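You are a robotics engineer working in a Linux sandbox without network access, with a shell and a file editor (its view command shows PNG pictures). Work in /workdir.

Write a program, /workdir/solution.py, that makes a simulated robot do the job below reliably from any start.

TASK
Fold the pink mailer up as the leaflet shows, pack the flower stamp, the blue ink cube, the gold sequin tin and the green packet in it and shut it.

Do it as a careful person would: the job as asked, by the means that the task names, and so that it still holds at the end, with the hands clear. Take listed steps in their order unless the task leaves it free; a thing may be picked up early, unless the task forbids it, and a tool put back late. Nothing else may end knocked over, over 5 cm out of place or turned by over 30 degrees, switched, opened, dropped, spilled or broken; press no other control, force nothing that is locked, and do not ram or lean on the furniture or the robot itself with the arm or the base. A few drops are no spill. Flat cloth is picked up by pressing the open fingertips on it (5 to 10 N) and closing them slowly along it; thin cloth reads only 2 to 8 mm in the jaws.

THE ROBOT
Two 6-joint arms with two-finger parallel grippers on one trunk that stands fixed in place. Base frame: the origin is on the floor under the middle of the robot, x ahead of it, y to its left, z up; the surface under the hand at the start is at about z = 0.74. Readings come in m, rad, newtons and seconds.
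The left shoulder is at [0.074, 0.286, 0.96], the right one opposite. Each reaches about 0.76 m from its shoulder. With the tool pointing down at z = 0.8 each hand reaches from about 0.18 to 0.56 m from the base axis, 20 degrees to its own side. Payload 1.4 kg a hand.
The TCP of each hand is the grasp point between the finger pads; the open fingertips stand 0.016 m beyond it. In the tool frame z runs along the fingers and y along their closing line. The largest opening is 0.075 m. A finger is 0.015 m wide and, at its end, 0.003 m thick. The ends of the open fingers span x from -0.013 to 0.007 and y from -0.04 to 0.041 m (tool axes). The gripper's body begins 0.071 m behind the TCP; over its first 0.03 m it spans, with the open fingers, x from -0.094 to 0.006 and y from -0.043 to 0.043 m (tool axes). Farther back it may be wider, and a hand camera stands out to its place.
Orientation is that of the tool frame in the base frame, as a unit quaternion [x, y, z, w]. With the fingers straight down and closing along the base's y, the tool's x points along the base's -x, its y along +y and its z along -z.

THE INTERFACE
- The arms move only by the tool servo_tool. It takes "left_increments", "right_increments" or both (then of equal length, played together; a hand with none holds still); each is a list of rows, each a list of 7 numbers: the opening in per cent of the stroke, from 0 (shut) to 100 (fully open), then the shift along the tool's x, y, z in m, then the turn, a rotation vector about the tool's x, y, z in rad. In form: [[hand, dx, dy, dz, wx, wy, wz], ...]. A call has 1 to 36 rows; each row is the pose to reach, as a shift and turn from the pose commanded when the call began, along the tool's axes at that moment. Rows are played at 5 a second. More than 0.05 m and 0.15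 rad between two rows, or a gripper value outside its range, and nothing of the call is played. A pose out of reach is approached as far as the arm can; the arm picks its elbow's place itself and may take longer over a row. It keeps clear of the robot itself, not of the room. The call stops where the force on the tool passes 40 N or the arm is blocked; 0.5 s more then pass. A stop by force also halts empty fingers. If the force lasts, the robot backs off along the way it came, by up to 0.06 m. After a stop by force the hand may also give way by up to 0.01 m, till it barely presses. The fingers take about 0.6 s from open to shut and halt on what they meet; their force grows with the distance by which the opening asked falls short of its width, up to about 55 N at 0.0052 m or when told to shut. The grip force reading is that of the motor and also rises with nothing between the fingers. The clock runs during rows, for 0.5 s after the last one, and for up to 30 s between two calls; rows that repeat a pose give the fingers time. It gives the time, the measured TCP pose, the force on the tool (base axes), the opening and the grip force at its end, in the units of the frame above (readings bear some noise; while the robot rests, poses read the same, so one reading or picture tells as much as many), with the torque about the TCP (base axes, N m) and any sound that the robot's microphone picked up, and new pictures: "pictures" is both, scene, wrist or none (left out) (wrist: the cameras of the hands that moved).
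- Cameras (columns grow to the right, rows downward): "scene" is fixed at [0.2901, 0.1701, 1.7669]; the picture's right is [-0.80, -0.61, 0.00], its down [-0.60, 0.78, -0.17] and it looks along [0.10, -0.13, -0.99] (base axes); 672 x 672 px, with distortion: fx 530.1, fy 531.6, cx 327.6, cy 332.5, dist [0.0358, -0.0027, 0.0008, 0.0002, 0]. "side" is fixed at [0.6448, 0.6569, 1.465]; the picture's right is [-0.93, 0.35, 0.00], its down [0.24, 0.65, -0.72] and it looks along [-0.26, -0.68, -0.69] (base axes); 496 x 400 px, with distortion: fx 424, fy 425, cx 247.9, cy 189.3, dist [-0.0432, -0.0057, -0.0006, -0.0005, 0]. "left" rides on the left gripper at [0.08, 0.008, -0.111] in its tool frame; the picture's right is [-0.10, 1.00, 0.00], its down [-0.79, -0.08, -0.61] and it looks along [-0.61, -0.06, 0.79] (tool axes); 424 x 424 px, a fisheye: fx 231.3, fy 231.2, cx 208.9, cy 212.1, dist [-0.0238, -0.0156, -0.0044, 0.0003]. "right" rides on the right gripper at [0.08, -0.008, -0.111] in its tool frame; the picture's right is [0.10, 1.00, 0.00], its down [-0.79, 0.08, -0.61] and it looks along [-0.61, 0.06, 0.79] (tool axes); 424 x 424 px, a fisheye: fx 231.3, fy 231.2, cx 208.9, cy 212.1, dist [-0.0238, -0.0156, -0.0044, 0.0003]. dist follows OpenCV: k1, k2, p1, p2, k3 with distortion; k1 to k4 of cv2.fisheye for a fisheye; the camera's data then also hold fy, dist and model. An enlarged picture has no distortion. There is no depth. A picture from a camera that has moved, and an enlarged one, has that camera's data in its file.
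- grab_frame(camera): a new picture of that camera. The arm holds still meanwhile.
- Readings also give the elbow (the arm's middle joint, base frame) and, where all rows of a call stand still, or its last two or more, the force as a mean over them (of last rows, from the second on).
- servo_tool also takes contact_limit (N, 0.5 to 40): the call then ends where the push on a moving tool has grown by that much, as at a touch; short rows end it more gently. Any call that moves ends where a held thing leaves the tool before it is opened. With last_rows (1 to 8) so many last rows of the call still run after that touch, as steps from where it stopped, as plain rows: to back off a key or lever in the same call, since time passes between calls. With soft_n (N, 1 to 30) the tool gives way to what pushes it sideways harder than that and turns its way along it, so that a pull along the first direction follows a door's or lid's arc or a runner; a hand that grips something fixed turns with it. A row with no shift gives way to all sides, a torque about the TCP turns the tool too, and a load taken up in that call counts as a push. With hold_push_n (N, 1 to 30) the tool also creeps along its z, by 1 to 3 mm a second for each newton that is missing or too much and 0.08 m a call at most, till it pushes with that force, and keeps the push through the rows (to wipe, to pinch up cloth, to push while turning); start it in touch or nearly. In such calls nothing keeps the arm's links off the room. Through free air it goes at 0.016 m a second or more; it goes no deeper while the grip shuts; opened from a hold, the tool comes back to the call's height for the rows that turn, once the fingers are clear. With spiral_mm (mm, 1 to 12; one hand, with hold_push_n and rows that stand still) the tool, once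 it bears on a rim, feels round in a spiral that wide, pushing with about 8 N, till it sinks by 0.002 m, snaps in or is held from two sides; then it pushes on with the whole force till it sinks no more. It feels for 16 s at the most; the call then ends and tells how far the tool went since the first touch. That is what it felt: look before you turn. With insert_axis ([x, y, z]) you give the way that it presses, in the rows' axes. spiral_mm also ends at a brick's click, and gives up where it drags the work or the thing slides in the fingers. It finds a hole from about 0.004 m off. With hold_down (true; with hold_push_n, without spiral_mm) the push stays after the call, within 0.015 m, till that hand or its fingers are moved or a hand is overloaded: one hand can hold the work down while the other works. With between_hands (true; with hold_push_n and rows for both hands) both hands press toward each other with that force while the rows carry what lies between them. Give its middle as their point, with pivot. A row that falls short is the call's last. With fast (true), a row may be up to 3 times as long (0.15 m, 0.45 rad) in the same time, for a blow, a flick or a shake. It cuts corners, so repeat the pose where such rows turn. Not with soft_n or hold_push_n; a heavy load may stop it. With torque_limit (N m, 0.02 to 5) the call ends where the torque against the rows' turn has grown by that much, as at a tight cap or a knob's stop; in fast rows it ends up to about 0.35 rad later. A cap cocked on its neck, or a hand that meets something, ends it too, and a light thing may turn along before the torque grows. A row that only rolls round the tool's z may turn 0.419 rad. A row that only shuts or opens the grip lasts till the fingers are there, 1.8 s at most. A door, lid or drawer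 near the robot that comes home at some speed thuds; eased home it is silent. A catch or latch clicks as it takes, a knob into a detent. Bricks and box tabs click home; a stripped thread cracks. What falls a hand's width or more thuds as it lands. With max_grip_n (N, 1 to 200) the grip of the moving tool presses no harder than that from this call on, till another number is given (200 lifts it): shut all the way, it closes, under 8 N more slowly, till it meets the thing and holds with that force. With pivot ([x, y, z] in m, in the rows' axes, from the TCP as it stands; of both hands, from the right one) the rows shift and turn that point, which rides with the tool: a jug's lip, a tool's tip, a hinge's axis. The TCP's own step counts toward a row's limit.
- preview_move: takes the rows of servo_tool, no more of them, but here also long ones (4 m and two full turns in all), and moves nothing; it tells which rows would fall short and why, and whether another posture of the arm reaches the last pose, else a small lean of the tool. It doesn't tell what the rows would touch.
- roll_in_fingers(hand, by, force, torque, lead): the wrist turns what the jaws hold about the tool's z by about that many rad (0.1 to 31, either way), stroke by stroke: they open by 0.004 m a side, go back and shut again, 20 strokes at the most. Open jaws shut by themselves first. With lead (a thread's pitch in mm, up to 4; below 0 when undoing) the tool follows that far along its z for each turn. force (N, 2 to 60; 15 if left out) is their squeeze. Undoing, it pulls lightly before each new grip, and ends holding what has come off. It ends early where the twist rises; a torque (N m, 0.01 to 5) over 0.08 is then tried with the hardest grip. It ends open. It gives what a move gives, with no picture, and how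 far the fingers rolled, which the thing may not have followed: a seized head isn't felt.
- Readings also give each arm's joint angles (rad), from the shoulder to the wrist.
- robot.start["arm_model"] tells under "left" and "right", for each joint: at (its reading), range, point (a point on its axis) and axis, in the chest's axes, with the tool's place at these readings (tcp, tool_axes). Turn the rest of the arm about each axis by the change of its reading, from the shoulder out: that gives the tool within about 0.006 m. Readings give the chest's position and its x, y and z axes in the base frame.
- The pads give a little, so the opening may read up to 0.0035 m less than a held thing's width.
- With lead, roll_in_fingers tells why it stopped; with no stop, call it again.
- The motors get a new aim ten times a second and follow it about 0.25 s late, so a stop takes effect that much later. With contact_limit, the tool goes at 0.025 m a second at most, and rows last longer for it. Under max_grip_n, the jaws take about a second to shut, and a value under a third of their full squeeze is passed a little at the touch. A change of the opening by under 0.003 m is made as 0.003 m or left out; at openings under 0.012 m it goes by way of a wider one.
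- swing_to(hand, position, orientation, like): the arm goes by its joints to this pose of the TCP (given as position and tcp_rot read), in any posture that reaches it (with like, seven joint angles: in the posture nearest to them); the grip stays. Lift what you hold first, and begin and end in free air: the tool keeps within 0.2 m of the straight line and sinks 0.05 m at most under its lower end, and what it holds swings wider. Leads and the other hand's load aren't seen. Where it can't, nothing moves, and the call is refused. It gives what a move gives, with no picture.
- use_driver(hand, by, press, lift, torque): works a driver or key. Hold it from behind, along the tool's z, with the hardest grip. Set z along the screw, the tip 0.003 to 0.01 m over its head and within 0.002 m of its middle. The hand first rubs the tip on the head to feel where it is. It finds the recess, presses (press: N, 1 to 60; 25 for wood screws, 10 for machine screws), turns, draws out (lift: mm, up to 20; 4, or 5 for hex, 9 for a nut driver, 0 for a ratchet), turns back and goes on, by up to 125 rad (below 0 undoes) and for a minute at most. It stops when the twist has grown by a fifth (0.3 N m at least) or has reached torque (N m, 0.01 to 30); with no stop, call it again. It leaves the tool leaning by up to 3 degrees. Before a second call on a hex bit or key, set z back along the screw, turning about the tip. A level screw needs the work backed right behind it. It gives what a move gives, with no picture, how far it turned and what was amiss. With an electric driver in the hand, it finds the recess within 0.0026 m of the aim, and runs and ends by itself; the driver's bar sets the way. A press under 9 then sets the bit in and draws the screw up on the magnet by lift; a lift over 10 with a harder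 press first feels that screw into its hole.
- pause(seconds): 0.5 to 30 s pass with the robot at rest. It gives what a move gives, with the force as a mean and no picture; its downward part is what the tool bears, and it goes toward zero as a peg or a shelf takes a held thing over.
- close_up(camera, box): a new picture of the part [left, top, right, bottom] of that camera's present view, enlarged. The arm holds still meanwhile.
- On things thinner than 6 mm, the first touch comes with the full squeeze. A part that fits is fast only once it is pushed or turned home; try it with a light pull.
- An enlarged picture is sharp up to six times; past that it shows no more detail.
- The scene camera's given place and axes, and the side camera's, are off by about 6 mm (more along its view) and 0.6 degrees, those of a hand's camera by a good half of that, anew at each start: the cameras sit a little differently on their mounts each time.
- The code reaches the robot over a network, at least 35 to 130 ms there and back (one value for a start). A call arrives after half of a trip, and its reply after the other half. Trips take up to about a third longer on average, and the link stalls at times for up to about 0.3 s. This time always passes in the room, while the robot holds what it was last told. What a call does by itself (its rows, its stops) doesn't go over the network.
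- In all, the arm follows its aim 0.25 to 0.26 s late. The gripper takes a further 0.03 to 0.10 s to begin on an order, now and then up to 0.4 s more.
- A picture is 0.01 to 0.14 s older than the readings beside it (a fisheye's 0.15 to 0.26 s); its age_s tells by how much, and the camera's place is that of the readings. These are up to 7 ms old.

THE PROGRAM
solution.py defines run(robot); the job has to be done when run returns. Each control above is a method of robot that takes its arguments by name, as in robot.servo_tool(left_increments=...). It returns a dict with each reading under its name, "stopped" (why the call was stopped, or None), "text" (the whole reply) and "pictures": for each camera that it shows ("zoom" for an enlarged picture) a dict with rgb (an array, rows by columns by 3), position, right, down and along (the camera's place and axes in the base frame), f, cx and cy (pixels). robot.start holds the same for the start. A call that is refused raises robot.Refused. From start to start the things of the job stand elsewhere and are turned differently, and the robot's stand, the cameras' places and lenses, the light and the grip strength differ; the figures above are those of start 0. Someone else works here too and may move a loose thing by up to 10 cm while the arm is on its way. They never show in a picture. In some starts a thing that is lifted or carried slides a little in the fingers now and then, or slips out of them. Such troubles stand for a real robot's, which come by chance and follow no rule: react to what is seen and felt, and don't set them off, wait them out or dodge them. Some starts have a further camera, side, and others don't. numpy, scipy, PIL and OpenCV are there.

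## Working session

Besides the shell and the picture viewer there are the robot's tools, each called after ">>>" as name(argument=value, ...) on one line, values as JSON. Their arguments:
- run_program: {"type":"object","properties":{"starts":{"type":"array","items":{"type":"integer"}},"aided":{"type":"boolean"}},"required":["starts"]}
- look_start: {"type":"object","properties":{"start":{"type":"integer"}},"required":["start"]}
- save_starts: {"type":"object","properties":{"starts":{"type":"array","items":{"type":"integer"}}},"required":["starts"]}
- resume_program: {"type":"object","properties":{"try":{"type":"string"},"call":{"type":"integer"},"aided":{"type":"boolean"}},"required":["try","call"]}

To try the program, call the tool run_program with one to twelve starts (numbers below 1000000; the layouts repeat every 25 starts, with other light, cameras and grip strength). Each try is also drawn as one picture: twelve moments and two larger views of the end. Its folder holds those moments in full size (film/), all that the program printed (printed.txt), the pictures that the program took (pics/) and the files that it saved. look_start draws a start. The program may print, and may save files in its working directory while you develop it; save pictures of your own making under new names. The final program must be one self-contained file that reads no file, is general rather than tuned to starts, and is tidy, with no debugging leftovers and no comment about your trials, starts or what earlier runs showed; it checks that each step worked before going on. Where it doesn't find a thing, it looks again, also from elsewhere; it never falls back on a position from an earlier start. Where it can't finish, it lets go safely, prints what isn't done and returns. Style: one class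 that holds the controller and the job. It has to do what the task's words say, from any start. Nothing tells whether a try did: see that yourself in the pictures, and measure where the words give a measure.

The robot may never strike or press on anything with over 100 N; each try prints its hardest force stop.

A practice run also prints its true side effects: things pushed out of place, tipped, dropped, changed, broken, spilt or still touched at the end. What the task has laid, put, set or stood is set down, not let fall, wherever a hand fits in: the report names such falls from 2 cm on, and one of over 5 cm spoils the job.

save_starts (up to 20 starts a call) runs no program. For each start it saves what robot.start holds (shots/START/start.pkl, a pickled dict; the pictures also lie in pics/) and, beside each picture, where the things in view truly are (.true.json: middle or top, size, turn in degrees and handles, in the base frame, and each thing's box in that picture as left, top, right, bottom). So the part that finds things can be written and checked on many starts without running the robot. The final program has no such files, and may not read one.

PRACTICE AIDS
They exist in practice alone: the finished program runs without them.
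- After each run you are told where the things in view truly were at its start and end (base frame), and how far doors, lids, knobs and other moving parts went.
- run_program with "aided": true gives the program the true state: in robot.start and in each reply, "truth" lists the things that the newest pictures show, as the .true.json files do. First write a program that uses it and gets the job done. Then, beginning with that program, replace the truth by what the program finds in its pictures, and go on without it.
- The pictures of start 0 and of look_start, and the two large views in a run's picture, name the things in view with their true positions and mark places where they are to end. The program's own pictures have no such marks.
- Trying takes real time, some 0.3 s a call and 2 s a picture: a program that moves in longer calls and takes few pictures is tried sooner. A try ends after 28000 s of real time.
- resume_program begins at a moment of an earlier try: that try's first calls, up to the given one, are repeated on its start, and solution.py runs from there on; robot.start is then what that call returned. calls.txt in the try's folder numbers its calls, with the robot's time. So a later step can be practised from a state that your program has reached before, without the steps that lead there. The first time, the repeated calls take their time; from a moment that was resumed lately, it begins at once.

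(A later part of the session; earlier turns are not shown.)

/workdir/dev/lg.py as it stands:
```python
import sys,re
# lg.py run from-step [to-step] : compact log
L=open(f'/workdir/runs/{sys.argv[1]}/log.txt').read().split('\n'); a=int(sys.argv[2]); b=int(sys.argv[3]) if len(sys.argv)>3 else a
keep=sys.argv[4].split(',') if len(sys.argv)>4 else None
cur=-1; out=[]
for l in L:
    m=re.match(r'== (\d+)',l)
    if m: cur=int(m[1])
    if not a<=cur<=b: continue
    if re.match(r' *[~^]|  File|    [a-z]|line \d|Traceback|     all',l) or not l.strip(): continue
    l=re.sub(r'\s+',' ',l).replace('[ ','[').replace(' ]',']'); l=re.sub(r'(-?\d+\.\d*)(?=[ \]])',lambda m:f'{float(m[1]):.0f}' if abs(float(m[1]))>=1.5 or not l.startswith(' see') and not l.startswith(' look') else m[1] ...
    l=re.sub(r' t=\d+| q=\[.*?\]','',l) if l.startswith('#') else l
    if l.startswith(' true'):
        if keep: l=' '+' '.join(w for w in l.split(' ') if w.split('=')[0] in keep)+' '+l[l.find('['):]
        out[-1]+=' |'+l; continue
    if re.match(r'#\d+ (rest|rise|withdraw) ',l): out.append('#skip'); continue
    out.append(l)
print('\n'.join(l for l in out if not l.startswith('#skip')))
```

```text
truly, at the end (base frame, m): pink mailer middle [0.432, 0.04, 0.741], turned -81.0 degrees; flower stamp middle [0.466, 0.082, 0.751], turned -81.0 degrees; pink mailer inside top [0.436, 0.04, 0.743], turned -81.0 degrees; blue ink cube middle [0.477, 0.012, 0.751], turned -81.0 degrees; gold sequin tin middle [0.425, 0.075, 0.751], turned -72.0 degrees; green packet middle [0.412, 0.002, 0.751], turned -82.0 degrees; pink mailer right wall top middle [0.446, -0.054, 0.805], turned to 86.2 degrees (shut 90.0, open 0.0); pink mailer left wall top middle [0.417, 0.134, 0.804], turned to 92.3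 degrees (shut 90.0, open 0.0); swap goods board middle [0.462, -0.179, 0.744], turned -61.0 degrees; pink mailer left outer wall middle [0.416, 0.137, 0.773], turned to 89.6 degrees (shut 90.0, open 0.0); pink mailer right outer wall middle [0.447, -0.058, 0.773], turned to 89.6 degrees (shut 90.0, open 0.0); pink mailer right front ear middle [0.412, -0.06, 0.772], turned to 89.5 degrees (shut 90.0, open 0.0); pink mailer right lid wing middle [0.446, -0.045, 0.779], turned to 92.5 degrees (shut 90.0, open 0.0); pink mailer right inner wall middle [0.446, -0.051, 0.774], turned to 93.1 degrees (shut 90.0, open 0.0); pink mailer left lid wing middle [0.419, 0.126, 0.779], turned to 89.0 degrees (shut 90.0, open 0.0); pink mailer left inner wall middle [0.418, 0.13, 0.773], turned to 87.0 degrees (shut 90.0, open 0.0)
truly, parts that move: pink mailer front wall turns from 90 (shut) to 0 (open) degrees: 0 at the start, 0 to 157.9 on the way, 89.6 at the end; pink mailer right front ear turns from 90 (shut) to 0 (open) degrees: -0 at the start, -68.2 to 153.4 on the way, 89.5 at the end; pink mailer right outer wall turns from 90 (shut) to 0 (open) degrees: 0 at the start, -12.4 to 90.4 on the way, 89.6 at the end; pink mailer right wall top turns from 90 (shut) to 0 (open) degrees: 0 at the start, -0.3 to 98.9 on the way, 86.2 at the end; pink mailer back wall turns from 90 (shut) to 0 (open) degrees: -0 at the start, -0.1 to 92.2 on the way, 89 at the end; pink mailer right back ear turns from 90 (shut) to 0 (open) degrees: 0 at the start, -70.1 to 149.1 on the way, 89.6 at the end; pink mailer right inner wall turns from 90 (shut) to 0 (open) degrees: 0 at the start, 0 to 110.3 on the way, 93.1 at the end; pink mailer left front ear turns from 90 (shut) to 0 (open) degrees: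 -0 at the start, -68.2 to 159 on the way, 89.5 at the end
== 0 finding the blank @0 t=0.0 real=0
   {'fold': [400.0, 160.0, 7.0], 'flat': [365.0, 160.0, 8.0], 'pack': [405.0, 60.0, 8.0]} [359.  154.8 -18.5] [369. 150. -19.   0.]
== 1 fetching far goods @22 t=19.3 real=28
== 2 laying the blank out @28 t=35.2 real=63
Trouble with laying the blank out: the blank does not stay under the fingers.
== 3 the back wall @83 t=93.0 real=139
== 4 the front wall @147 t=198.7 real=287
== 5 the left ears @168 t=234.5 real=325
== 6 the right ears @189 t=283.2 real=397
== 7 the right wall @210 t=332.8 real=465
== 8 the left wall @253 t=397.3 real=558
== 9 bringing the box near @290 t=453.8 real=638
== 10 packing the flower stamp @301 t=472.9 real=660
== 11 packing the blue ink cube @322 t=503.2 real=690
== 12 packing the gold sequin tin @343 t=532.5 real=721
== 13 packing the green packet @364 t=562.0 real=754
Trouble with packing the green packet: the right hand does not hold the good.
== 14 the right wing @406 t=619.0 real=821
== 15 the left wing @426 t=659.8 real=887
== 16 shutting the lid @440 t=687.5 real=932

start 3: the program ran to its end; ended at 687 s after 419 calls; force stops 0; side effects: none; picture: runs/100_start3/film.png
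truly, at the start (base frame, m): pink mailer middle [0.431, 0.226, 0.741], turned -117.0 degrees; flower stamp middle [0.371, -0.163, 0.757], turned -94.0 degrees; pink mailer inside top [0.434, 0.224, 0.743], turned -117.0 degrees; blue ink cube middle [0.442, -0.176, 0.757], turned -108.0 degrees; gold sequin tin middle [0.515, -0.19, 0.757], turned -100.0 degrees; green packet middle [0.587, -0.203, 0.757], turned -96.0 degrees; pink mailer right wall top middle [0.355, 0.079, 0.741], turned to 0.0 degrees (shut 90.0, open 0.0); pink mailer right outer wall middle [0.371, 0.11, 0.741], turned to 0.0 degrees (shut 90.0, open 0.0); pink mailer right inner wall middle [0.34, 0.049, 0.741], turned to 0.0 degrees (shut 90.0, open 0.0); pink mailer right front ear middle [0.293, 0.159, 0.741], turned to -0.0 degrees (shut 90.0, open 0.0); pink mailer right back ear middle [0.456, 0.075, 0.741], turned to 0.0 degrees (shut 90.0, open 0.0); pink mailer front wall middle [0.348, 0.268, 0.741], turned to 0.0 degrees (shut 90.0, open 0.0); swap goods board middle [0.479, -0.183, 0.744], turned -100.0 degrees; pink mailer back wall middle [0.514, 0.183, 0.741], turned to -0.0 degrees (shut 90.0, open 0.0); pink mailer right lid wing middle [0.545, 0.043, 0.741], turned to 0.0 degrees (shut 90.0, open 0.0); pink mailer lid middle [0.595, 0.142, 0.741], turned to -0.0 degrees (shut 90.0, open 0.0)
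truly, at the end (base frame, m): pink mailer middle [0.42, 0.071, 0.741], turned -81.0 degrees; flower stamp middle [0.455, 0.11, 0.751], turned -81.0 degrees; pink mailer inside top [0.424, 0.071, 0.743], turned -81.0 degrees; blue ink cube middle [0.466, 0.042, 0.751], turned -83.0 degrees; gold sequin tin middle [0.389, 0.099, 0.751], turned -107.0 degrees; green packet middle [0.397, 0.03, 0.751], turned -79.0 degrees; pink mailer right wall top middle [0.435, -0.023, 0.804], turned to 91.1 degrees (shut 90.0, open 0.0); pink mailer left wall top middle [0.405, 0.165, 0.804], turned to 92.2 degrees (shut 90.0, open 0.0); swap goods board middle [0.479, -0.183, 0.744], turned -100.0 degrees; pink mailer right outer wall middle [0.435, -0.026, 0.773], turned to 89.6 degrees (shut 90.0, open 0.0); pink mailer right front ear middle [0.401, -0.028, 0.772], turned to 89.5 degrees (shut 90.0, open 0.0); pink mailer left outer wall middle [0.405, 0.168, 0.773], turned to 89.6 degrees (shut 90.0, open 0.0); pink mailer right lid wing middle [0.434, -0.015, 0.779], turned to 89.0 degrees (shut 90.0, open 0.0); pink mailer right inner wall middle [0.434, -0.019, 0.773], turned to 88.2 degrees (shut 90.0, open 0.0); pink mailer left lid wing middle [0.407, 0.157, 0.779], turned to 89.1 degrees (shut 90.0, open 0.0); pink mailer left inner wall middle [0.406, 0.161, 0.773], turned to 87.1 degrees (shut 90.0, open 0.0)
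truly, parts that move: pink mailer right wall top turns from 90 (shut) to 0 (open) degrees: 0 at the start, -0.3 to 98.8 on the way, 91.1 at the end; pink mailer right outer wall turns from 90 (shut) to 0 (open) degrees: 0 at the start, -15.2 to 90.4 on the way, 89.6 at the end; pink mailer right inner wall turns from 90 (shut) to 0 (open) degrees: 0 at the start, 0 to 104.6 on the way, 88.2 at the end; pink mailer right front ear turns from 90 (shut) to 0 (open) degrees: -0 at the start, -64.7 to 151.5 on the way, 89.5 at the end; pink mailer right back ear turns from 90 (shut) to 0 (open) degrees: 0 at the start, -42.4 to 146.7 on the way, 89.6 at the end; pink mailer front wall turns from 90 (shut) to 0 (open) degrees: 0 at the start, 0 to 156.8 on the way, 89.6 at the end; pink mailer back wall turns from 90 (shut) to 0 (open) degrees: -0 at the start, -0.1 to 92.2 on the way, 89.3 at the end; pink mailer right lid wing turns from 90 (shut) to 0 (open) degrees: 0 at the start, -2.5 to 150.3 on the way, 89 at the end
== 0 finding the blank @0 t=0.0 real=0
   {'fold': [410.0, 170.0, 7.0], 'flat': [375.0, 170.0, 16.0], 'pack': [405.0, 60.0, 8.0]} [420.7 225.1 -27.5] [431. 226. -27.   0.]
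== 1 fetching far goods @22 t=18.8 real=28
== 2 laying the blank out @28 t=34.3 real=60
== 3 the back wall @39 t=49.6 real=83
== 4 the front wall @104 t=154.8 real=233
== 5 the left ears @125 t=190.3 real=271
== 6 the right ears @146 t=238.0 real=345
== 7 the right wall @167 t=287.0 real=413
== 8 the left wall @211 t=351.3 real=504
== 9 bringing the box near @248 t=408.0 real=585
== 10 packing the flower stamp @259 t=426.9 real=606
== 11 packing the blue ink cube @280 t=457.2 real=636
== 12 packing the gold sequin tin @301 t=486.7 real=668
== 13 packing the green packet @323 t=517.7 real=700
== 14 the right wing @344 t=547.3 real=732
== 15 the left wing @364 t=588.2 real=796
== 16 shutting the lid @378 t=615.3 real=839

start 5: the program ran to its end; ended at 513 s after 305 calls; force stops 0; side effects: none; picture: runs/100_start5/film.png
truly, at the start (base frame, m): pink mailer middle [0.323, 0.194, 0.741], turned -99.0 degrees; flower stamp middle [0.503, -0.335, 0.757], turned 8.0 degrees; pink mailer inside top [0.327, 0.194, 0.743], turned -99.0 degrees; blue ink cube middle [0.502, -0.262, 0.757], turned -6.0 degrees; gold sequin tin middle [0.5, -0.188, 0.757], turned 2.0 degrees; green packet middle [0.498, -0.115, 0.757], turned 6.0 degrees; pink mailer right outer wall middle [0.302, 0.066, 0.741], turned to 0.0 degrees (shut 90.0, open 0.0); swap goods board middle [0.501, -0.225, 0.744], turned 2.0 degrees; pink mailer right wall top middle [0.296, 0.032, 0.741], turned to 0.0 degrees (shut 90.0, open 0.0); pink mailer right inner wall middle [0.291, -0.002, 0.741], turned to 0.0 degrees (shut 90.0, open 0.0); pink mailer right front ear middle [0.213, 0.088, 0.741], turned to -0.0 degrees (shut 90.0, open 0.0); pink mailer right back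 ear middle [0.394, 0.059, 0.741], turned to 0.0 degrees (shut 90.0, open 0.0); pink mailer front wall middle [0.231, 0.209, 0.741], turned to 0.0 degrees (shut 90.0, open 0.0); pink mailer back wall middle [0.415, 0.179, 0.741], turned to -0.0 degrees (shut 90.0, open 0.0); pink mailer right lid wing middle [0.488, 0.055, 0.741], turned to 0.0 degrees (shut 90.0, open 0.0); pink mailer lid middle [0.505, 0.165, 0.741], turned to -0.0 degrees (shut 90.0, open 0.0)
truly, at the end (base frame, m): pink mailer middle [0.393, 0.057, 0.741], turned -82.0 degrees; flower stamp middle [0.505, -0.337, 0.757], turned 35.0 degrees; pink mailer inside top [0.397, 0.058, 0.743], turned -82.0 degrees; blue ink cube middle [0.502, -0.263, 0.757], turned -6.0 degrees; gold sequin tin middle [0.5, -0.189, 0.757], turned 2.0 degrees; green packet middle [0.498, -0.116, 0.757], turned 6.0 degrees; pink mailer right wall top middle [0.407, -0.037, 0.804], turned to 90.5 degrees (shut 90.0, open 0.0); pink mailer left lid wing middle [0.468, 0.179, 0.858], turned to 1.6 degrees (shut 90.0, open 0.0); pink mailer left wall top middle [0.38, 0.151, 0.804], turned to 93.7 degrees (shut 90.0, open 0.0); pink mailer right lid wing middle [0.5, -0.039, 0.858], turned to 0.2 degrees (shut 90.0, open 0.0); pink mailer right outer wall middle [0.408, -0.041, 0.773], turned to 89.6 degrees (shut 90.0, open 0.0); pink mailer right front ear middle [0.373, -0.042, 0.772], turned to 89.5 degrees (shut 90.0, open 0.0); pink mailer left outer wall middle [0.379, 0.155, 0.773], turned to 89.6 degrees (shut 90.0, open 0.0); pink mailer right inner wall middle [0.407, -0.033, 0.773], turned to 88.8 degrees (shut 90.0, open 0.0); pink mailer left inner wall middle [0.38, 0.147, 0.773], turned to 85.7 degrees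 (shut 90.0, open 0.0); pink mailer left back ear middle [0.414, 0.156, 0.772], turned to 89.5 degrees (shut 90.0, open 0.0)
truly, parts that move: pink mailer right outer wall turns from 90 (shut) to 0 (open) degrees: 0 at the start, -14.4 to 90.4 on the way, 89.6 at the end; pink mailer right wall top turns from 90 (shut) to 0 (open) degrees: 0 at the start, -0.3 to 98.2 on the way, 90.5 at the end; pink mailer right inner wall turns from 90 (shut) to 0 (open) degrees: 0 at the start, 0 to 110.7 on the way, 88.8 at the end; pink mailer right front ear turns from 90 (shut) to 0 (open) degrees: -0 at the start, -65.9 to 152.5 on the way, 89.5 at the end; pink mailer right back ear turns from 90 (shut) to 0 (open) degrees: 0 at the start, -71.1 to 147.4 on the way, 89.5 at the end; pink mailer front wall turns from 90 (shut) to 0 (open) degrees: 0 at the start, 0 to 157.2 on the way, 89.2 at the end; pink mailer back wall turns from 90 (shut) to 0 (open) degrees: -0 at the start, -0.1 to 92.2 on the way, 89.1 at the end; pink mailer right lid wing turns from 90 (shut) to 0 (open) degrees: 0 at the start, 0 to 0.3 on the way, 0.2 at the end
== 0 finding the blank @0 t=0.0 real=0
   {'fold': [405.0, 190.0, 7.0], 'flat': [325.0, 120.0, 4.0], 'pack': [405.0, 60.0, 8.0]} [331.5 193.7  -9.3] [323. 194.  -9.   0.]
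== 1 fetching far goods @22 t=20.1 real=31
== 2 laying the blank out @23 t=20.1 real=46
== 3 the back wall @34 t=36.5 real=65
== 4 the front wall @95 t=141.3 real=215
== 5 the left ears @115 t=177.5 real=251
== 6 the right ears @136 t=227.2 real=325
== 7 the right wall @157 t=278.6 real=390
== 8 the left wall @201 t=345.7 real=479
== 9 bringing the box near @239 t=405.5 real=561
== 10 packing the flower stamp @250 t=425.4 real=581
Trouble with packing the flower stamp: the right hand does not hold the good.
Trouble with packing the flower stamp: the right hand does not hold the good.
Trouble with packing the flower stamp: the right hand does not hold the good.
GAVE UP

start 6: the program ran to its end; ended at 730 s after 436 calls; force stops 0; side effects: none; picture: runs/100_start6/film.png
truly, at the start (base frame, m): pink mailer middle [0.415, 0.061, 0.741], turned -68.0 degrees; flower stamp middle [0.378, -0.246, 0.757], turned -126.0 degrees; pink mailer inside top [0.418, 0.062, 0.743], turned -68.0 degrees; blue ink cube middle [0.433, -0.294, 0.757], turned -140.0 degrees; gold sequin tin middle [0.488, -0.343, 0.757], turned -132.0 degrees; green packet middle [0.543, -0.392, 0.757], turned -128.0 degrees; pink mailer front wall middle [0.329, 0.026, 0.741], turned to 0.0 degrees (shut 90.0, open 0.0); pink mailer left front ear middle [0.284, 0.14, 0.741], turned to -0.0 degrees (shut 90.0, open 0.0); swap goods board middle [0.461, -0.319, 0.744], turned -132.0 degrees; pink mailer right front ear middle [0.375, -0.087, 0.741], turned to -0.0 degrees (shut 90.0, open 0.0); pink mailer left outer wall middle [0.366, 0.181, 0.741], turned to 0.0 degrees (shut 90.0, open 0.0); pink mailer left wall top middle [0.353, 0.214, 0.741], turned to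 0.0 degrees (shut 90.0, open 0.0); pink mailer right outer wall middle [0.463, -0.06, 0.741], turned to 0.0 degrees (shut 90.0, open 0.0); pink mailer left inner wall middle [0.34, 0.245, 0.741], turned to 0.0 degrees (shut 90.0, open 0.0); pink mailer right inner wall middle [0.489, -0.124, 0.741], turned to 0.0 degrees (shut 90.0, open 0.0); pink mailer back wall middle [0.501, 0.096, 0.741], turned to -0.0 degrees (shut 90.0, open 0.0)
truly, at the end (base frame, m): pink mailer middle [0.42, 0.072, 0.741], turned -82.0 degrees; flower stamp middle [0.454, 0.112, 0.751], turned -81.0 degrees; pink mailer inside top [0.424, 0.072, 0.743], turned -82.0 degrees; blue ink cube middle [0.463, 0.045, 0.751], turned -171.0 degrees; gold sequin tin middle [0.389, 0.102, 0.751], turned -110.0 degrees; green packet middle [0.397, 0.033, 0.751], turned -80.0 degrees; pink mailer right wall top middle [0.434, -0.023, 0.804], turned to 90.7 degrees (shut 90.0, open 0.0); pink mailer left wall top middle [0.406, 0.166, 0.804], turned to 92.5 degrees (shut 90.0, open 0.0); pink mailer right outer wall middle [0.435, -0.026, 0.773], turned to 89.6 degrees (shut 90.0, open 0.0); pink mailer right front ear middle [0.4, -0.027, 0.772], turned to 89.5 degrees (shut 90.0, open 0.0); pink mailer left outer wall middle [0.406, 0.169, 0.773], turned to 89.6 degrees (shut 90.0, open 0.0); pink mailer right lid wing middle [0.434, -0.015, 0.779], turned to 89.0 degrees (shut 90.0, open 0.0); pink mailer right inner wall middle [0.434, -0.019, 0.773], turned to 88.7 degrees (shut 90.0, open 0.0); pink mailer left lid wing middle [0.408, 0.157, 0.779], turned to 91.2 degrees (shut 90.0, open 0.0); pink mailer left inner wall middle [0.407, 0.162, 0.773], turned to 86.9 degrees (shut 90.0, open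 0.0); pink mailer left back ear middle [0.44, 0.171, 0.771], turned to 89.6 degrees (shut 90.0, open 0.0)
truly, parts that move: pink mailer front wall turns from 90 (shut) to 0 (open) degrees: 0 at the start, -0.1 to 156 on the way, 89.5 at the end; pink mailer left front ear turns from 90 (shut) to 0 (open) degrees: -0 at the start, -62.3 to 155.7 on the way, 89.5 at the end; pink mailer right front ear turns from 90 (shut) to 0 (open) degrees: -0 at the start, -62.3 to 154.6 on the way, 89.5 at the end; pink mailer left outer wall turns from 90 (shut) to 0 (open) degrees: 0 at the start, 0 to 90.4 on the way, 89.6 at the end; pink mailer left wall top turns from 90 (shut) to 0 (open) degrees: 0 at the start, 0 to 98.3 on the way, 92.5 at the end; pink mailer right outer wall turns from 90 (shut) to 0 (open) degrees: 0 at the start, -11.9 to 90.4 on the way, 89.6 at the end; pink mailer left inner wall turns from 90 (shut) to 0 (open) degrees: 0 at the start, 0 to 105.9 on the way, 86.9 at the end; pink mailer right inner wall turns from 90 (shut) to 0 (open) degrees: 0 at the start, 0 to 110.9 on the way, 88.7 at the end
== 0 finding the blank @0 t=0.0 real=0
   {'fold': [410.0, 120.0, 7.0], 'flat': [375.0, 120.0, 4.0], 'pack': [405.0, 60.0, 8.0]} [408.2  50.5  21.8] [415.  61.  22.   0.]
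== 1 fetching far goods @22 t=20.0 real=32
== 2 laying the blank out @28 t=35.2 real=62
== 3 the back wall @39 t=49.0 real=81
== 4 the front wall @102 t=153.1 real=224
== 5 the left ears @123 t=189.8 real=264
== 6 the right ears @144 t=238.9 real=329
== 7 the right wall @165 t=289.1 real=393
== 8 the left wall @208 t=355.1 real=480
== 9 bringing the box near @245 t=412.6 real=557
== 10 packing the flower stamp @256 t=430.3 real=575
== 11 packing the blue ink cube @282 t=470.1 real=615
== 12 packing the gold sequin tin @308 t=507.9 real=655
== 13 packing the green packet @334 t=546.4 real=694
== 14 the right wing @360 t=584.5 real=734
== 15 the left wing @381 t=627.6 real=800
== 16 shutting the lid @395 t=655.6 real=841

start 7: the program ran to its end; ended at 429 s after 265 calls; force stops 1, the hardest at 45 N; side effects: none; picture: runs/100_start7/film.png
truly, at the start (base frame, m): pink mailer middle [0.342, 0.081, 0.741], turned -82.0 degrees; flower stamp middle [0.481, -0.457, 0.757], turned 6.0 degrees; pink mailer inside top [0.345, 0.082, 0.743], turned -82.0 degrees; blue ink cube middle [0.48, -0.384, 0.757], turned -8.0 degrees; gold sequin tin middle [0.48, -0.31, 0.757], turned 0.0 degrees; green packet middle [0.479, -0.237, 0.757], turned 4.0 degrees; pink mailer front wall middle [0.25, 0.068, 0.741], turned to 0.0 degrees (shut 90.0, open 0.0); pink mailer right front ear middle [0.269, -0.053, 0.741], turned to -0.0 degrees (shut 90.0, open 0.0); pink mailer right outer wall middle [0.36, -0.047, 0.741], turned to 0.0 degrees (shut 90.0, open 0.0); pink mailer right wall top middle [0.365, -0.082, 0.741], turned to 0.0 degrees (shut 90.0, open 0.0); pink mailer left front ear middle [0.233, 0.189, 0.741], turned to -0.0 degrees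 (shut 90.0, open 0.0); pink mailer back wall middle [0.434, 0.095, 0.741], turned to -0.0 degrees (shut 90.0, open 0.0); pink mailer left outer wall middle [0.323, 0.21, 0.741], turned to 0.0 degrees (shut 90.0, open 0.0); pink mailer right inner wall middle [0.37, -0.116, 0.741], turned to 0.0 degrees (shut 90.0, open 0.0); pink mailer right back ear middle [0.45, -0.027, 0.741], turned to 0.0 degrees (shut 90.0, open 0.0); pink mailer left wall top middle [0.318, 0.244, 0.741], turned to 0.0 degrees (shut 90.0, open 0.0)
truly, at the end (base frame, m): pink mailer middle [0.396, 0.112, 0.741], turned -85.0 degrees; flower stamp middle [0.481, -0.457, 0.757], turned 6.0 degrees; pink mailer inside top [0.4, 0.112, 0.743], turned -85.0 degrees; blue ink cube middle [0.48, -0.384, 0.757], turned -8.0 degrees; gold sequin tin middle [0.48, -0.31, 0.757], turned 0.0 degrees; green packet middle [0.479, -0.237, 0.757], turned 4.0 degrees; pink mailer right inner wall middle [0.413, -0.086, 0.742], turned to 0.1 degrees (shut 90.0, open 0.0); pink mailer left inner wall middle [0.379, 0.31, 0.742], turned to -0.0 degrees (shut 90.0, open 0.0); pink mailer right wall top middle [0.41, -0.052, 0.742], turned to -0.1 degrees (shut 90.0, open 0.0); pink mailer left wall top middle [0.382, 0.276, 0.742], turned to -0.0 degrees (shut 90.0, open 0.0); pink mailer right lid wing middle [0.514, 0.011, 0.856], turned to 0.3 degrees (shut 90.0, open 0.0); pink mailer left lid wing middle [0.495, 0.231, 0.855], turned to -0.0 degrees (shut 90.0, open 0.0); pink mailer right front ear middle [0.37, 0.014, 0.772], turned to 89.8 degrees (shut 90.0, open 0.0); pink mailer right outer wall middle [0.407, -0.017, 0.742], turned to 0.0 degrees (shut 90.0, open 0.0); pink mailer left front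 ear middle [0.354, 0.203, 0.772], turned to 91.4 degrees (shut 90.0, open 0.0); pink mailer left outer wall middle [0.385, 0.242, 0.742], turned to 0.1 degrees (shut 90.0, open 0.0)
truly, parts that move: pink mailer front wall turns from 90 (shut) to 0 (open) degrees: 0 at the start, 0 to 156.7 on the way, 90.4 at the end; pink mailer right front ear turns from 90 (shut) to 0 (open) degrees: -0 at the start, -64.5 to 153.7 on the way, 89.8 at the end; pink mailer right outer wall turns from 90 (shut) to 0 (open) degrees: 0 at the start, -11.9 to 1.4 on the way, 0 at the end; pink mailer right wall top turns from 90 (shut) to 0 (open) degrees: 0 at the start, -0.2 to 3.4 on the way, -0.1 at the end; pink mailer left front ear turns from 90 (shut) to 0 (open) degrees: -0 at the start, -64.5 to 156.4 on the way, 91.4 at the end; pink mailer back wall turns from 90 (shut) to 0 (open) degrees: -0 at the start, -0.1 to 85.4 on the way, 71.5 at the end; pink mailer left outer wall turns from 90 (shut) to 0 (open) degrees: 0 at the start, 0 to 3 on the way, 0.1 at the end; pink mailer right inner wall turns from 90 (shut) to 0 (open) degrees: 0 at the start, 0 to 5.5 on the way, 0.1 at the end
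== 0 finding the blank @0 t=0.0 real=0
   {'fold': [410.0, 120.0, 7.0], 'flat': [335.0, 110.0, 4.0], 'pack': [405.0, 60.0, 8.0]} [344.5  83.9   8.5] [342.  81.   8.   0.]
== 1 fetching far goods @22 t=19.6 real=30
== 2 laying the blank out @23 t=19.6 real=41
== 3 the back wall @34 t=35.6 real=63
Trouble with the back wall: stopped in row 2 (left hand): the force on the tool passed its limit at 45 N (the readings are from after the stop); the commanded pose is now the measured one.
Trouble with the back wall: the left hand does not hold the card.
== 4 the front wall @139 t=192.8 real=274
== 5 the left ears @159 t=228.1 real=312
== 6 the right ears @180 t=276.8 real=385
Trouble with the right ears: the right ears are not in.
Trouble with the right ears: the right ears are not in.
Trouble with the right ears: the right ears are not in.
GAVE UP

start 8: the program ran to its end; ended at 720 s after 413 calls; force stops 0; side effects: none; picture: runs/100_start8/film.png
truly, at the start (base frame, m): pink mailer middle [0.396, 0.203, 0.741], turned -73.0 degrees; flower stamp middle [0.613, -0.247, 0.757], turned 75.0 degrees; pink mailer inside top [0.4, 0.204, 0.743], turned -73.0 degrees; blue ink cube middle [0.545, -0.22, 0.757], turned 61.0 degrees; gold sequin tin middle [0.476, -0.193, 0.757], turned 69.0 degrees; green packet middle [0.408, -0.166, 0.757], turned 73.0 degrees; pink mailer right front ear middle [0.345, 0.059, 0.741], turned to -0.0 degrees (shut 90.0, open 0.0); pink mailer front wall middle [0.308, 0.175, 0.741], turned to 0.0 degrees (shut 90.0, open 0.0); pink mailer right outer wall middle [0.435, 0.079, 0.741], turned to 0.0 degrees (shut 90.0, open 0.0); pink mailer right wall top middle [0.446, 0.045, 0.741], turned to 0.0 degrees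 (shut 90.0, open 0.0); swap goods board middle [0.51, -0.206, 0.744], turned 69.0 degrees; pink mailer right inner wall middle [0.456, 0.013, 0.741], turned to 0.0 degrees (shut 90.0, open 0.0); pink mailer left front ear middle [0.272, 0.292, 0.741], turned to -0.0 degrees (shut 90.0, open 0.0); pink mailer right back ear middle [0.521, 0.113, 0.741], turned to 0.0 degrees (shut 90.0, open 0.0); pink mailer back wall middle [0.485, 0.23, 0.741], turned to -0.0 degrees (shut 90.0, open 0.0); pink mailer left outer wall middle [0.358, 0.327, 0.741], turned to 0.0 degrees (shut 90.0, open 0.0)
truly, at the end (base frame, m): pink mailer middle [0.422, 0.067, 0.741], turned -82.0 degrees; flower stamp middle [0.456, 0.108, 0.751], turned 98.0 degrees; pink mailer inside top [0.426, 0.068, 0.743], turned -82.0 degrees; blue ink cube middle [0.468, 0.041, 0.751], turned 98.0 degrees; gold sequin tin middle [0.389, 0.097, 0.751], turned 75.0 degrees; pink mailer right wall top middle [0.436, -0.027, 0.805], turned to 87.5 degrees (shut 90.0, open 0.0); pink mailer left wall top middle [0.408, 0.161, 0.804], turned to 92.4 degrees (shut 90.0, open 0.0); pink mailer right outer wall middle [0.437, -0.03, 0.773], turned to 89.6 degrees (shut 90.0, open 0.0); pink mailer right front ear middle [0.403, -0.032, 0.772], turned to 89.5 degrees (shut 90.0, open 0.0); pink mailer left outer wall middle [0.408, 0.165, 0.773], turned to 89.6 degrees (shut 90.0, open 0.0); pink mailer right lid wing middle [0.436, -0.019, 0.779], turned to 89.1 degrees (shut 90.0, open 0.0); pink mailer right inner wall middle [0.436, -0.023, 0.774], turned to 91.9 degrees (shut 90.0, open 0.0); pink mailer left lid wing middle [0.41, 0.154, 0.779], turned to 89.1 degrees (shut 90.0, open 0.0); pink mailer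 left inner wall middle [0.409, 0.157, 0.773], turned to 86.9 degrees (shut 90.0, open 0.0); pink mailer left front ear middle [0.375, 0.156, 0.772], turned to 89.5 degrees (shut 90.0, open 0.0); pink mailer left back ear middle [0.442, 0.166, 0.771], turned to 89.6 degrees (shut 90.0, open 0.0)
truly, parts that move: pink mailer right front ear turns from 90 (shut) to 0 (open) degrees: -0 at the start, -64.2 to 153.8 on the way, 89.5 at the end; pink mailer front wall turns from 90 (shut) to 0 (open) degrees: 0 at the start, 0 to 156.6 on the way, 89.7 at the end; pink mailer right outer wall turns from 90 (shut) to 0 (open) degrees: 0 at the start, -13.5 to 90.4 on the way, 89.6 at the end; pink mailer right wall top turns from 90 (shut) to 0 (open) degrees: 0 at the start, -0.3 to 99 on the way, 87.5 at the end; pink mailer right inner wall turns from 90 (shut) to 0 (open) degrees: 0 at the start, 0 to 111.1 on the way, 91.9 at the end; pink mailer left front ear turns from 90 (shut) to 0 (open) degrees: -0 at the start, -64.2 to 156.4 on the way, 89.5 at the end; pink mailer right back ear turns from 90 (shut) to 0 (open) degrees: 0 at the start, -69.7 to 147.1 on the way, 89.5 at the end; pink mailer back wall turns from 90 (shut) to 0 (open) degrees: -0 at the start, -0.1 to 92.2 on the way, 89.3 at the end
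== 0 finding the blank @0 t=0.0 real=0
   {'fold': [410.0, 170.0, 10.0], 'flat': [365.0, 170.0, 8.0], 'pack': [405.0, 60.0, 8.0]} [391.1 200.7  17.1] [396. 203.  17.   0.]
== 1 fetching far goods @22 t=20.6 real=33
== 2 laying the blank out @28 t=36.7 real=65
== 3 the back wall @39 t=51.8 real=85
== 4 the front wall @102 t=157.8 real=235
== 5 the left ears @122 t=194.7 real=274
== 6 the right ears @143 t=244.7 real=347
== 7 the right wall @164 t=296.1 real=415
== 8 the left wall @207 t=364.6 real=508
== 9 bringing the box near @244 t=424.2 real=591
== 10 packing the flower stamp @255 t=443.9 real=613
== 11 packing the blue ink cube @276 t=477.9 real=645
== 12 packing the gold sequin tin @297 t=510.5 real=679
== 13 packing the green packet @318 t=542.1 real=709
== 14 the right wing @339 t=574.1 real=745
== 15 the left wing @359 t=617.0 real=815
== 16 shutting the lid @373 t=646.0 real=861

start 11: the program ran to its end; ended at 199 s after 127 calls; force stops 0; side effects: none; picture: runs/100_start11/film.png
truly, at the start (base frame, m): pink mailer middle [0.331, 0.162, 0.741], turned -76.0 degrees; flower stamp middle [0.663, 0.039, 0.757], turned 169.0 degrees; pink mailer inside top [0.335, 0.163, 0.743], turned -76.0 degrees; blue ink cube middle [0.641, -0.031, 0.757], turned 155.0 degrees; gold sequin tin middle [0.62, -0.102, 0.757], turned 163.0 degrees; green packet middle [0.598, -0.171, 0.757], turned 167.0 degrees; pink mailer front wall middle [0.241, 0.139, 0.741], turned to 0.0 degrees (shut 90.0, open 0.0); pink mailer right outer wall middle [0.364, 0.036, 0.741], turned to 0.0 degrees (shut 90.0, open 0.0); pink mailer right front ear middle [0.273, 0.021, 0.741], turned to -0.0 degrees (shut 90.0, open 0.0); pink mailer back wall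 middle [0.421, 0.186, 0.741], turned to -0.0 degrees (shut 90.0, open 0.0); pink mailer right wall top middle [0.372, 0.003, 0.741], turned to 0.0 degrees (shut 90.0, open 0.0); pink mailer left front ear middle [0.212, 0.258, 0.741], turned to -0.0 degrees (shut 90.0, open 0.0); pink mailer right back ear middle [0.45, 0.067, 0.741], turned to 0.0 degrees (shut 90.0, open 0.0); pink mailer left outer wall middle [0.299, 0.288, 0.741], turned to 0.0 degrees (shut 90.0, open 0.0); pink mailer right inner wall middle [0.381, -0.031, 0.741], turned to 0.0 degrees (shut 90.0, open 0.0); pink mailer left wall top middle [0.29, 0.322, 0.741], turned to 0.0 degrees (shut 90.0, open 0.0)
truly, at the end (base frame, m): pink mailer middle [0.331, 0.162, 0.741], turned -76.0 degrees; flower stamp middle [0.663, 0.039, 0.757], turned 169.0 degrees; pink mailer inside top [0.335, 0.163, 0.743], turned -76.0 degrees; blue ink cube middle [0.641, -0.031, 0.757], turned 155.0 degrees; gold sequin tin middle [0.62, -0.102, 0.757], turned 163.0 degrees; green packet middle [0.598, -0.171, 0.757], turned 167.0 degrees; pink mailer right inner wall middle [0.381, -0.031, 0.741], turned to 0.0 degrees (shut 90.0, open 0.0); pink mailer right wall top middle [0.372, 0.003, 0.741], turned to 0.0 degrees (shut 90.0, open 0.0); pink mailer left inner wall middle [0.281, 0.355, 0.741], turned to 0.0 degrees (shut 90.0, open 0.0); pink mailer left wall top middle [0.29, 0.322, 0.741], turned to 0.0 degrees (shut 90.0, open 0.0); pink mailer left back ear middle [0.389, 0.304, 0.741], turned to 0.0 degrees (shut 90.0, open 0.0); pink mailer right outer wall middle [0.364, 0.036, 0.741], turned to 0.0 degrees (shut 90.0, open 0.0); pink mailer left outer wall middle [0.299, 0.288, 0.741], turned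 to 0.0 degrees (shut 90.0, open 0.0); pink mailer right back ear middle [0.45, 0.067, 0.741], turned to 0.0 degrees (shut 90.0, open 0.0); pink mailer right front ear middle [0.273, 0.021, 0.741], turned to -0.0 degrees (shut 90.0, open 0.0); pink mailer left lid wing middle [0.483, 0.315, 0.741], turned to 0.0 degrees (shut 90.0, open 0.0)
truly, parts that move: pink mailer front wall turns from 90 (shut) to 0 (open) degrees: 0 at the start, 0 to 0 on the way, 0 at the end; pink mailer right outer wall turns from 90 (shut) to 0 (open) degrees: 0 at the start, 0 to 0 on the way, 0 at the end; pink mailer right front ear turns from 90 (shut) to 0 (open) degrees: -0 at the start, -0 to -0 on the way, -0 at the end; pink mailer back wall turns from 90 (shut) to 0 (open) degrees: -0 at the start, -0 to -0 on the way, -0 at the end; pink mailer right wall top turns from 90 (shut) to 0 (open) degrees: 0 at the start, 0 to 0 on the way, 0 at the end; pink mailer left front ear turns from 90 (shut) to 0 (open) degrees: -0 at the start, -0 to -0 on the way, -0 at the end; pink mailer right back ear turns from 90 (shut) to 0 (open) degrees: 0 at the start, 0 to 0 on the way, 0 at the end; pink mailer left outer wall turns from 90 (shut) to 0 (open) degrees: 0 at the start, 0 to 0 on the way, 0 at the end
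== 0 finding the blank @0 t=0.0 real=0
   {'fold': [400.0, 190.0, 7.0], 'flat': [325.0, 110.0, 20.0], 'pack': [405.0, 60.0, 8.0]} [334.  164.   14.3] [331. 162.  14.   0.]
== 1 fetching far goods @22 t=19.6 real=31
Trouble with fetching far goods: the flower stamp is not where it is expected.
Trouble with fetching far goods: the flower stamp is not where it is expected.
Trouble with fetching far goods: the flower stamp is not where it is expected.
GAVE UP

start 16: the program ran to its end; ended at 204 s after 141 calls; force stops 1, the hardest at 40 N; side effects: none; picture: runs/100_start16/film.png
truly, at the start (base frame, m): pink mailer middle [0.311, 0.08, 0.741], turned -53.0 degrees; flower stamp middle [0.539, -0.148, 0.757], turned -19.0 degrees; pink mailer inside top [0.314, 0.082, 0.743], turned -53.0 degrees; blue ink cube middle [0.57, -0.082, 0.757], turned -33.0 degrees; gold sequin tin middle [0.602, -0.015, 0.757], turned -25.0 degrees; green packet middle [0.633, 0.051, 0.757], turned -21.0 degrees; pink mailer back wall middle [0.385, 0.135, 0.741], turned to -0.0 degrees (shut 90.0, open 0.0); pink mailer left outer wall middle [0.233, 0.184, 0.741], turned to 0.0 degrees (shut 90.0, open 0.0); pink mailer left back ear middle [0.311, 0.232, 0.741], turned to 0.0 degrees (shut 90.0, open 0.0); pink mailer right front ear middle [0.311, -0.073, 0.741], turned to -0.0 degrees (shut 90.0, open 0.0); pink mailer right inner wall middle [0.43, -0.08, 0.741], turned to 0.0 degrees (shut 90.0, open 0.0); pink mailer left wall top middle [0.212, 0.211, 0.741], turned to 0.0 degrees (shut 90.0, open 0.0); pink mailer right wall top middle [0.409, -0.052, 0.741], turned to 0.0 degrees (shut 90.0, open 0.0); pink mailer front wall middle [0.236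, 0.024, 0.741], turned to 0.0 degrees (shut 90.0, open 0.0); pink mailer left front ear middle [0.164, 0.122, 0.741], turned to -0.0 degrees (shut 90.0, open 0.0); pink mailer right outer wall middle [0.389, -0.024, 0.741], turned to 0.0 degrees (shut 90.0, open 0.0)
truly, at the end (base frame, m): pink mailer middle [0.332, 0.172, 0.742], turned -69.0 degrees; flower stamp middle [0.539, -0.148, 0.757], turned -19.0 degrees; pink mailer inside top [0.336, 0.173, 0.743], turned -69.0 degrees; blue ink cube middle [0.57, -0.082, 0.757], turned -33.0 degrees; gold sequin tin middle [0.602, -0.015, 0.757], turned -25.0 degrees; green packet middle [0.351, 0.543, 0.748], turned 41.0 degrees; pink mailer left lid wing middle [0.447, 0.333, 0.81], turned to 20.5 degrees (shut 90.0, open 0.0); pink mailer left back ear middle [0.37, 0.317, 0.757], turned to 0.1 degrees (shut 90.0, open 0.0); pink mailer right inner wall middle [0.404, -0.014, 0.742], turned to -0.0 degrees (shut 90.0, open 0.0); pink mailer right wall top middle [0.392, 0.018, 0.742], turned to -0.0 degrees (shut 90.0, open 0.0); pink mailer right outer wall middle [0.379, 0.05, 0.742], turned to 0.1 degrees (shut 90.0, open 0.0); pink mailer left inner wall middle [0.26, 0.357, 0.742], turned to -0.0 degrees (shut 90.0, open 0.0); pink mailer left wall top middle [0.273, 0.325, 0.742], turned to -0.0 degrees (shut 90.0, open 0.0); pink mailer right front ear middle [0.295, 0.026, 0.757], turned to 0.1 degrees (shut 90.0, open 0.0); pink mailer left outer wall middle [0.285, 0.293, 0.742], turned to 0.0 degrees (shut 90.0, open 0.0); pink mailer right back ear middle [0.458, 0.089, 0.757], turned to 0.7 degrees (shut 90.0, open 0.0)
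truly, parts that move: pink mailer back wall turns from 90 (shut) to 0 (open) degrees: -0 at the start, -0.1 to 75.3 on the way, 30.1 at the end; pink mailer left outer wall turns from 90 (shut) to 0 (open) degrees: 0 at the start, 0 to 0.7 on the way, 0 at the end; pink mailer left back ear turns from 90 (shut) to 0 (open) degrees: 0 at the start, 0 to 0.1 on the way, 0.1 at the end; pink mailer right front ear turns from 90 (shut) to 0 (open) degrees: -0 at the start, -0 to 0.1 on the way, 0.1 at the end; pink mailer right inner wall turns from 90 (shut) to 0 (open) degrees: 0 at the start, 0 to 0 on the way, -0 at the end; pink mailer left wall top turns from 90 (shut) to 0 (open) degrees: 0 at the start, 0 to 0 on the way, -0 at the end; pink mailer right wall top turns from 90 (shut) to 0 (open) degrees: 0 at the start, 0 to 0 on the way, -0 at the end; pink mailer front wall turns from 90 (shut) to 0 (open) degrees: 0 at the start, 0 to 68.1 on the way, 31.1 at the end
== 0 finding the blank @0 t=0.0 real=0
   {'fold': [410.0, 180.0, 10.0], 'flat': [325.0, 180.0, 20.0], 'pack': [405.0, 60.0, 8.0]} [301.3  76.7  36.3] [311.  80.  37.   0.]
== 1 fetching far goods @22 t=19.8 real=32
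== 2 laying the blank out @44 t=61.6 real=96
== 3 the back wall @66 t=87.7 real=128
Trouble with the back wall: stopped in row 18 (right hand): the force on the tool passed its limit at 40 N (the readings are from after the stop); the commanded pose is now the measured one.
Trouble with the back wall: the left hand does not hold the card.
Trouble with the back wall: the left hand does not hold the card.
GAVE UP
```

```bash
cd /workdir && python3 dev/lg.py 100_start1 15 16 | tail -32 | cut -c1-170; echo; python3 dev/lg.py 100_start5 10 10 | head -24 | cut -c1-170
```

```text
#404 lean r tip=[-1 -93 55] err=[-1 -0 -3] rot=0 F=[5 -0 14] gap=17
#405 lean r tip=[-2 -92 55] err=[-2 1 -3] rot=0 F=[2 -0 14] gap=17
 look27 #408 share=0.77 box=[413 74 7] d=[-7 2 0.1] tilt=0.0 back=97/91 RW=95/88
#409 bend_tuck l tip=[88 51 213] err=[-0 -1 0] rot=0 F=[3 0 1] gap=50
#410 pinch l tip=[88 51 213] err=[-0 -1 0] rot=0 F=[-0 -0 1] gap=0
RuntimeError: the left hand does not hold the card
#411 release l tip=[89 52 214] err=[0 -0 0] rot=0 F=[1 0 -0] gap=32
#415 release r tip=[0 -96 62] err=[-0 1 2] rot=1 F=[0 -1 -0] gap=32
 look28 #421 share=0.73 box=[413 75 7] d=[-6 3 -0.1] tilt=0.0 RW=95/88
#422 stand_on_side r tip=[1 -108 68] err=[1 1 2] rot=0 F=[-0 -0 1] gap=16
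#423 stand_on_side r tip=[-1 -92 66] err=[-1 0 -1] rot=0 F=[-1 -1 1] gap=16
#424 lean r tip=[-1 -92 58] err=[-1 1 -1] rot=0 F=[2 -0 7] gap=16
#425 lean r tip=[-2 -92 56] err=[-2 0 -2] rot=0 F=[5 -0 12] gap=17
#426 lean r tip=[-1 -92 55] err=[-1 0 -3] rot=0 F=[4 0 15] gap=17
 look29 #429 share=0.77 box=[413 78 7] d=[-6 2 -0.3] tilt=0.0 back=98/90 LW=96/90 RW=95/88
#430 bend_tuck l tip=[86 52 214] err=[-0 0 -0] rot=0 F=[2 -0 0] gap=50
#431 pinch l tip=[87 52 214] err=[0 -0 1] rot=0 F=[-1 0 -0] gap=0
RuntimeError: the left hand does not hold the card
#432 release l tip=[87 52 214] err=[0 -0 1] rot=0 F=[-0 -0 -0] gap=32
#436 release r tip=[-0 -95 62] err=[-1 1 3] rot=0 F=[-0 0 1] gap=32
 look30 #442 share=0.76 box=[413 78 6] d=[-6 2 -0.5] tilt=0.0 LW=101/90 RW=95/88
#443 stand_on_side r tip=[0 -108 69] err=[0 0 2] rot=0 F=[0 -0 0] gap=16
#444 stand_on_side r tip=[1 -93 69] err=[1 -0 2] rot=0 F=[1 -0 1] gap=16
#445 lean r tip=[-0 -92 58] err=[-0 0 -0] rot=1 F=[3 -0 7] gap=16
#446 lean r tip=[-1 -93 56] err=[-1 0 -2] rot=0 F=[2 -1 13] gap=17
#447 lean r tip=[-1 -93 56] err=[-1 0 -2] rot=1 F=[4 0 15] gap=17
 look31 #450 share=0.76 box=[413 82 6] d=[-5 2 0.5] tilt=0.0 back=98/90 LW=99/90 RW=96/88
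#451 bend_tuck l tip=[83 50 215] err=[-0 -2 0] rot=0 F=[2 0 -0] gap=50
#452 pinch l tip=[83 52 215] err=[-0 0 1] rot=0 F=[0 -0 0] gap=0
RuntimeError: the left hand does not hold the card
#453 release l tip=[83 51 215] err=[-0 -1 1] rot=0 F=[-0 -0 -0] gap=32
#457 release r tip=[0 -96 61] err=[0 0 3] rot=1 F=[-0 -0 -1] gap=32

== 10 packing the flower stamp @250 t=425 real=581
 see flower stamp #251 scene none (1) ([0.503, -0.335, 0.757], 0, 0)
 see flower stamp #251 scene none (18) ([0.503, -0.335, 0.757], 0, 0)
 see flower stamp #252 right none (1) ([0.503, -0.335, 0.757], 0, 0)
 see flower stamp #252 right none (18) ([0.503, -0.335, 0.757], 0, 0)
 see flower stamp #253 left none (1) ([0.503, -0.335, 0.757], 0, 0)
 see flower stamp #253 left none (18) ([0.503, -0.335, 0.757], 0, 0)
#255 find l tip=[-50 353 240] err=[1 -1 0] rot=0 F=[-0 -0 -1] gap=75
#255 find r tip=[-173 -365 237] err=[2 1 -3] rot=0 F=[1 0 -1] gap=75
 see flower stamp #256 scene 0.80 [509 -332 749] 10 d=[6 3] dyaw=2 foot=0.749 tilt=0 age=0 0.3s
#257 pick r tip=[52 -403 78] err=[0 -3 2] rot=0 F=[-0 1 0] gap=57
 see flower stamp #258 right 0.72 [506 -335 749] 110 d=[3 0.] dyaw=12 foot=0.749 tilt=0 age=0 0.3s
#259 pick r tip=[51 -404 15] err=[2 -1 -0] rot=0 F=[-1 -0 2] gap=72
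#260 pick r tip=[51 -403 14] err=[2 -1 -1] rot=0 F=[-0 0 1] gap=36
RuntimeError: the right hand does not hold the good
#261 release l tip=[-50 353 241] err=[2 -1 1] rot=0 F=[-1 1 0] gap=75
#265 release r tip=[51 -403 14] err=[2 -1 -1] rot=0 F=[0 0 -0] gap=41
 look17 #271 share=0.89 box=[401 57 8] d=[8 -0. 0.1] tilt=0.0 
 see flower stamp #272 scene none (1) ([0.504, -0.336, 0.757], 0, 0)
 see flower stamp #272 scene none (18) ([0.504, -0.336, 0.757], 0, 0)
 see flower stamp #273 right none (1) ([0.504, -0.336, 0.757], 0, 0)
 see flower stamp #273 right none (18) ([0.504, -0.336, 0.757], 0, 0)
 see flower stamp #274 left none (1) ([0.504, -0.336, 0.757], 0, 0)
 see flower stamp #274 left none (18) ([0.504, -0.336, 0.757], 0, 0)
```

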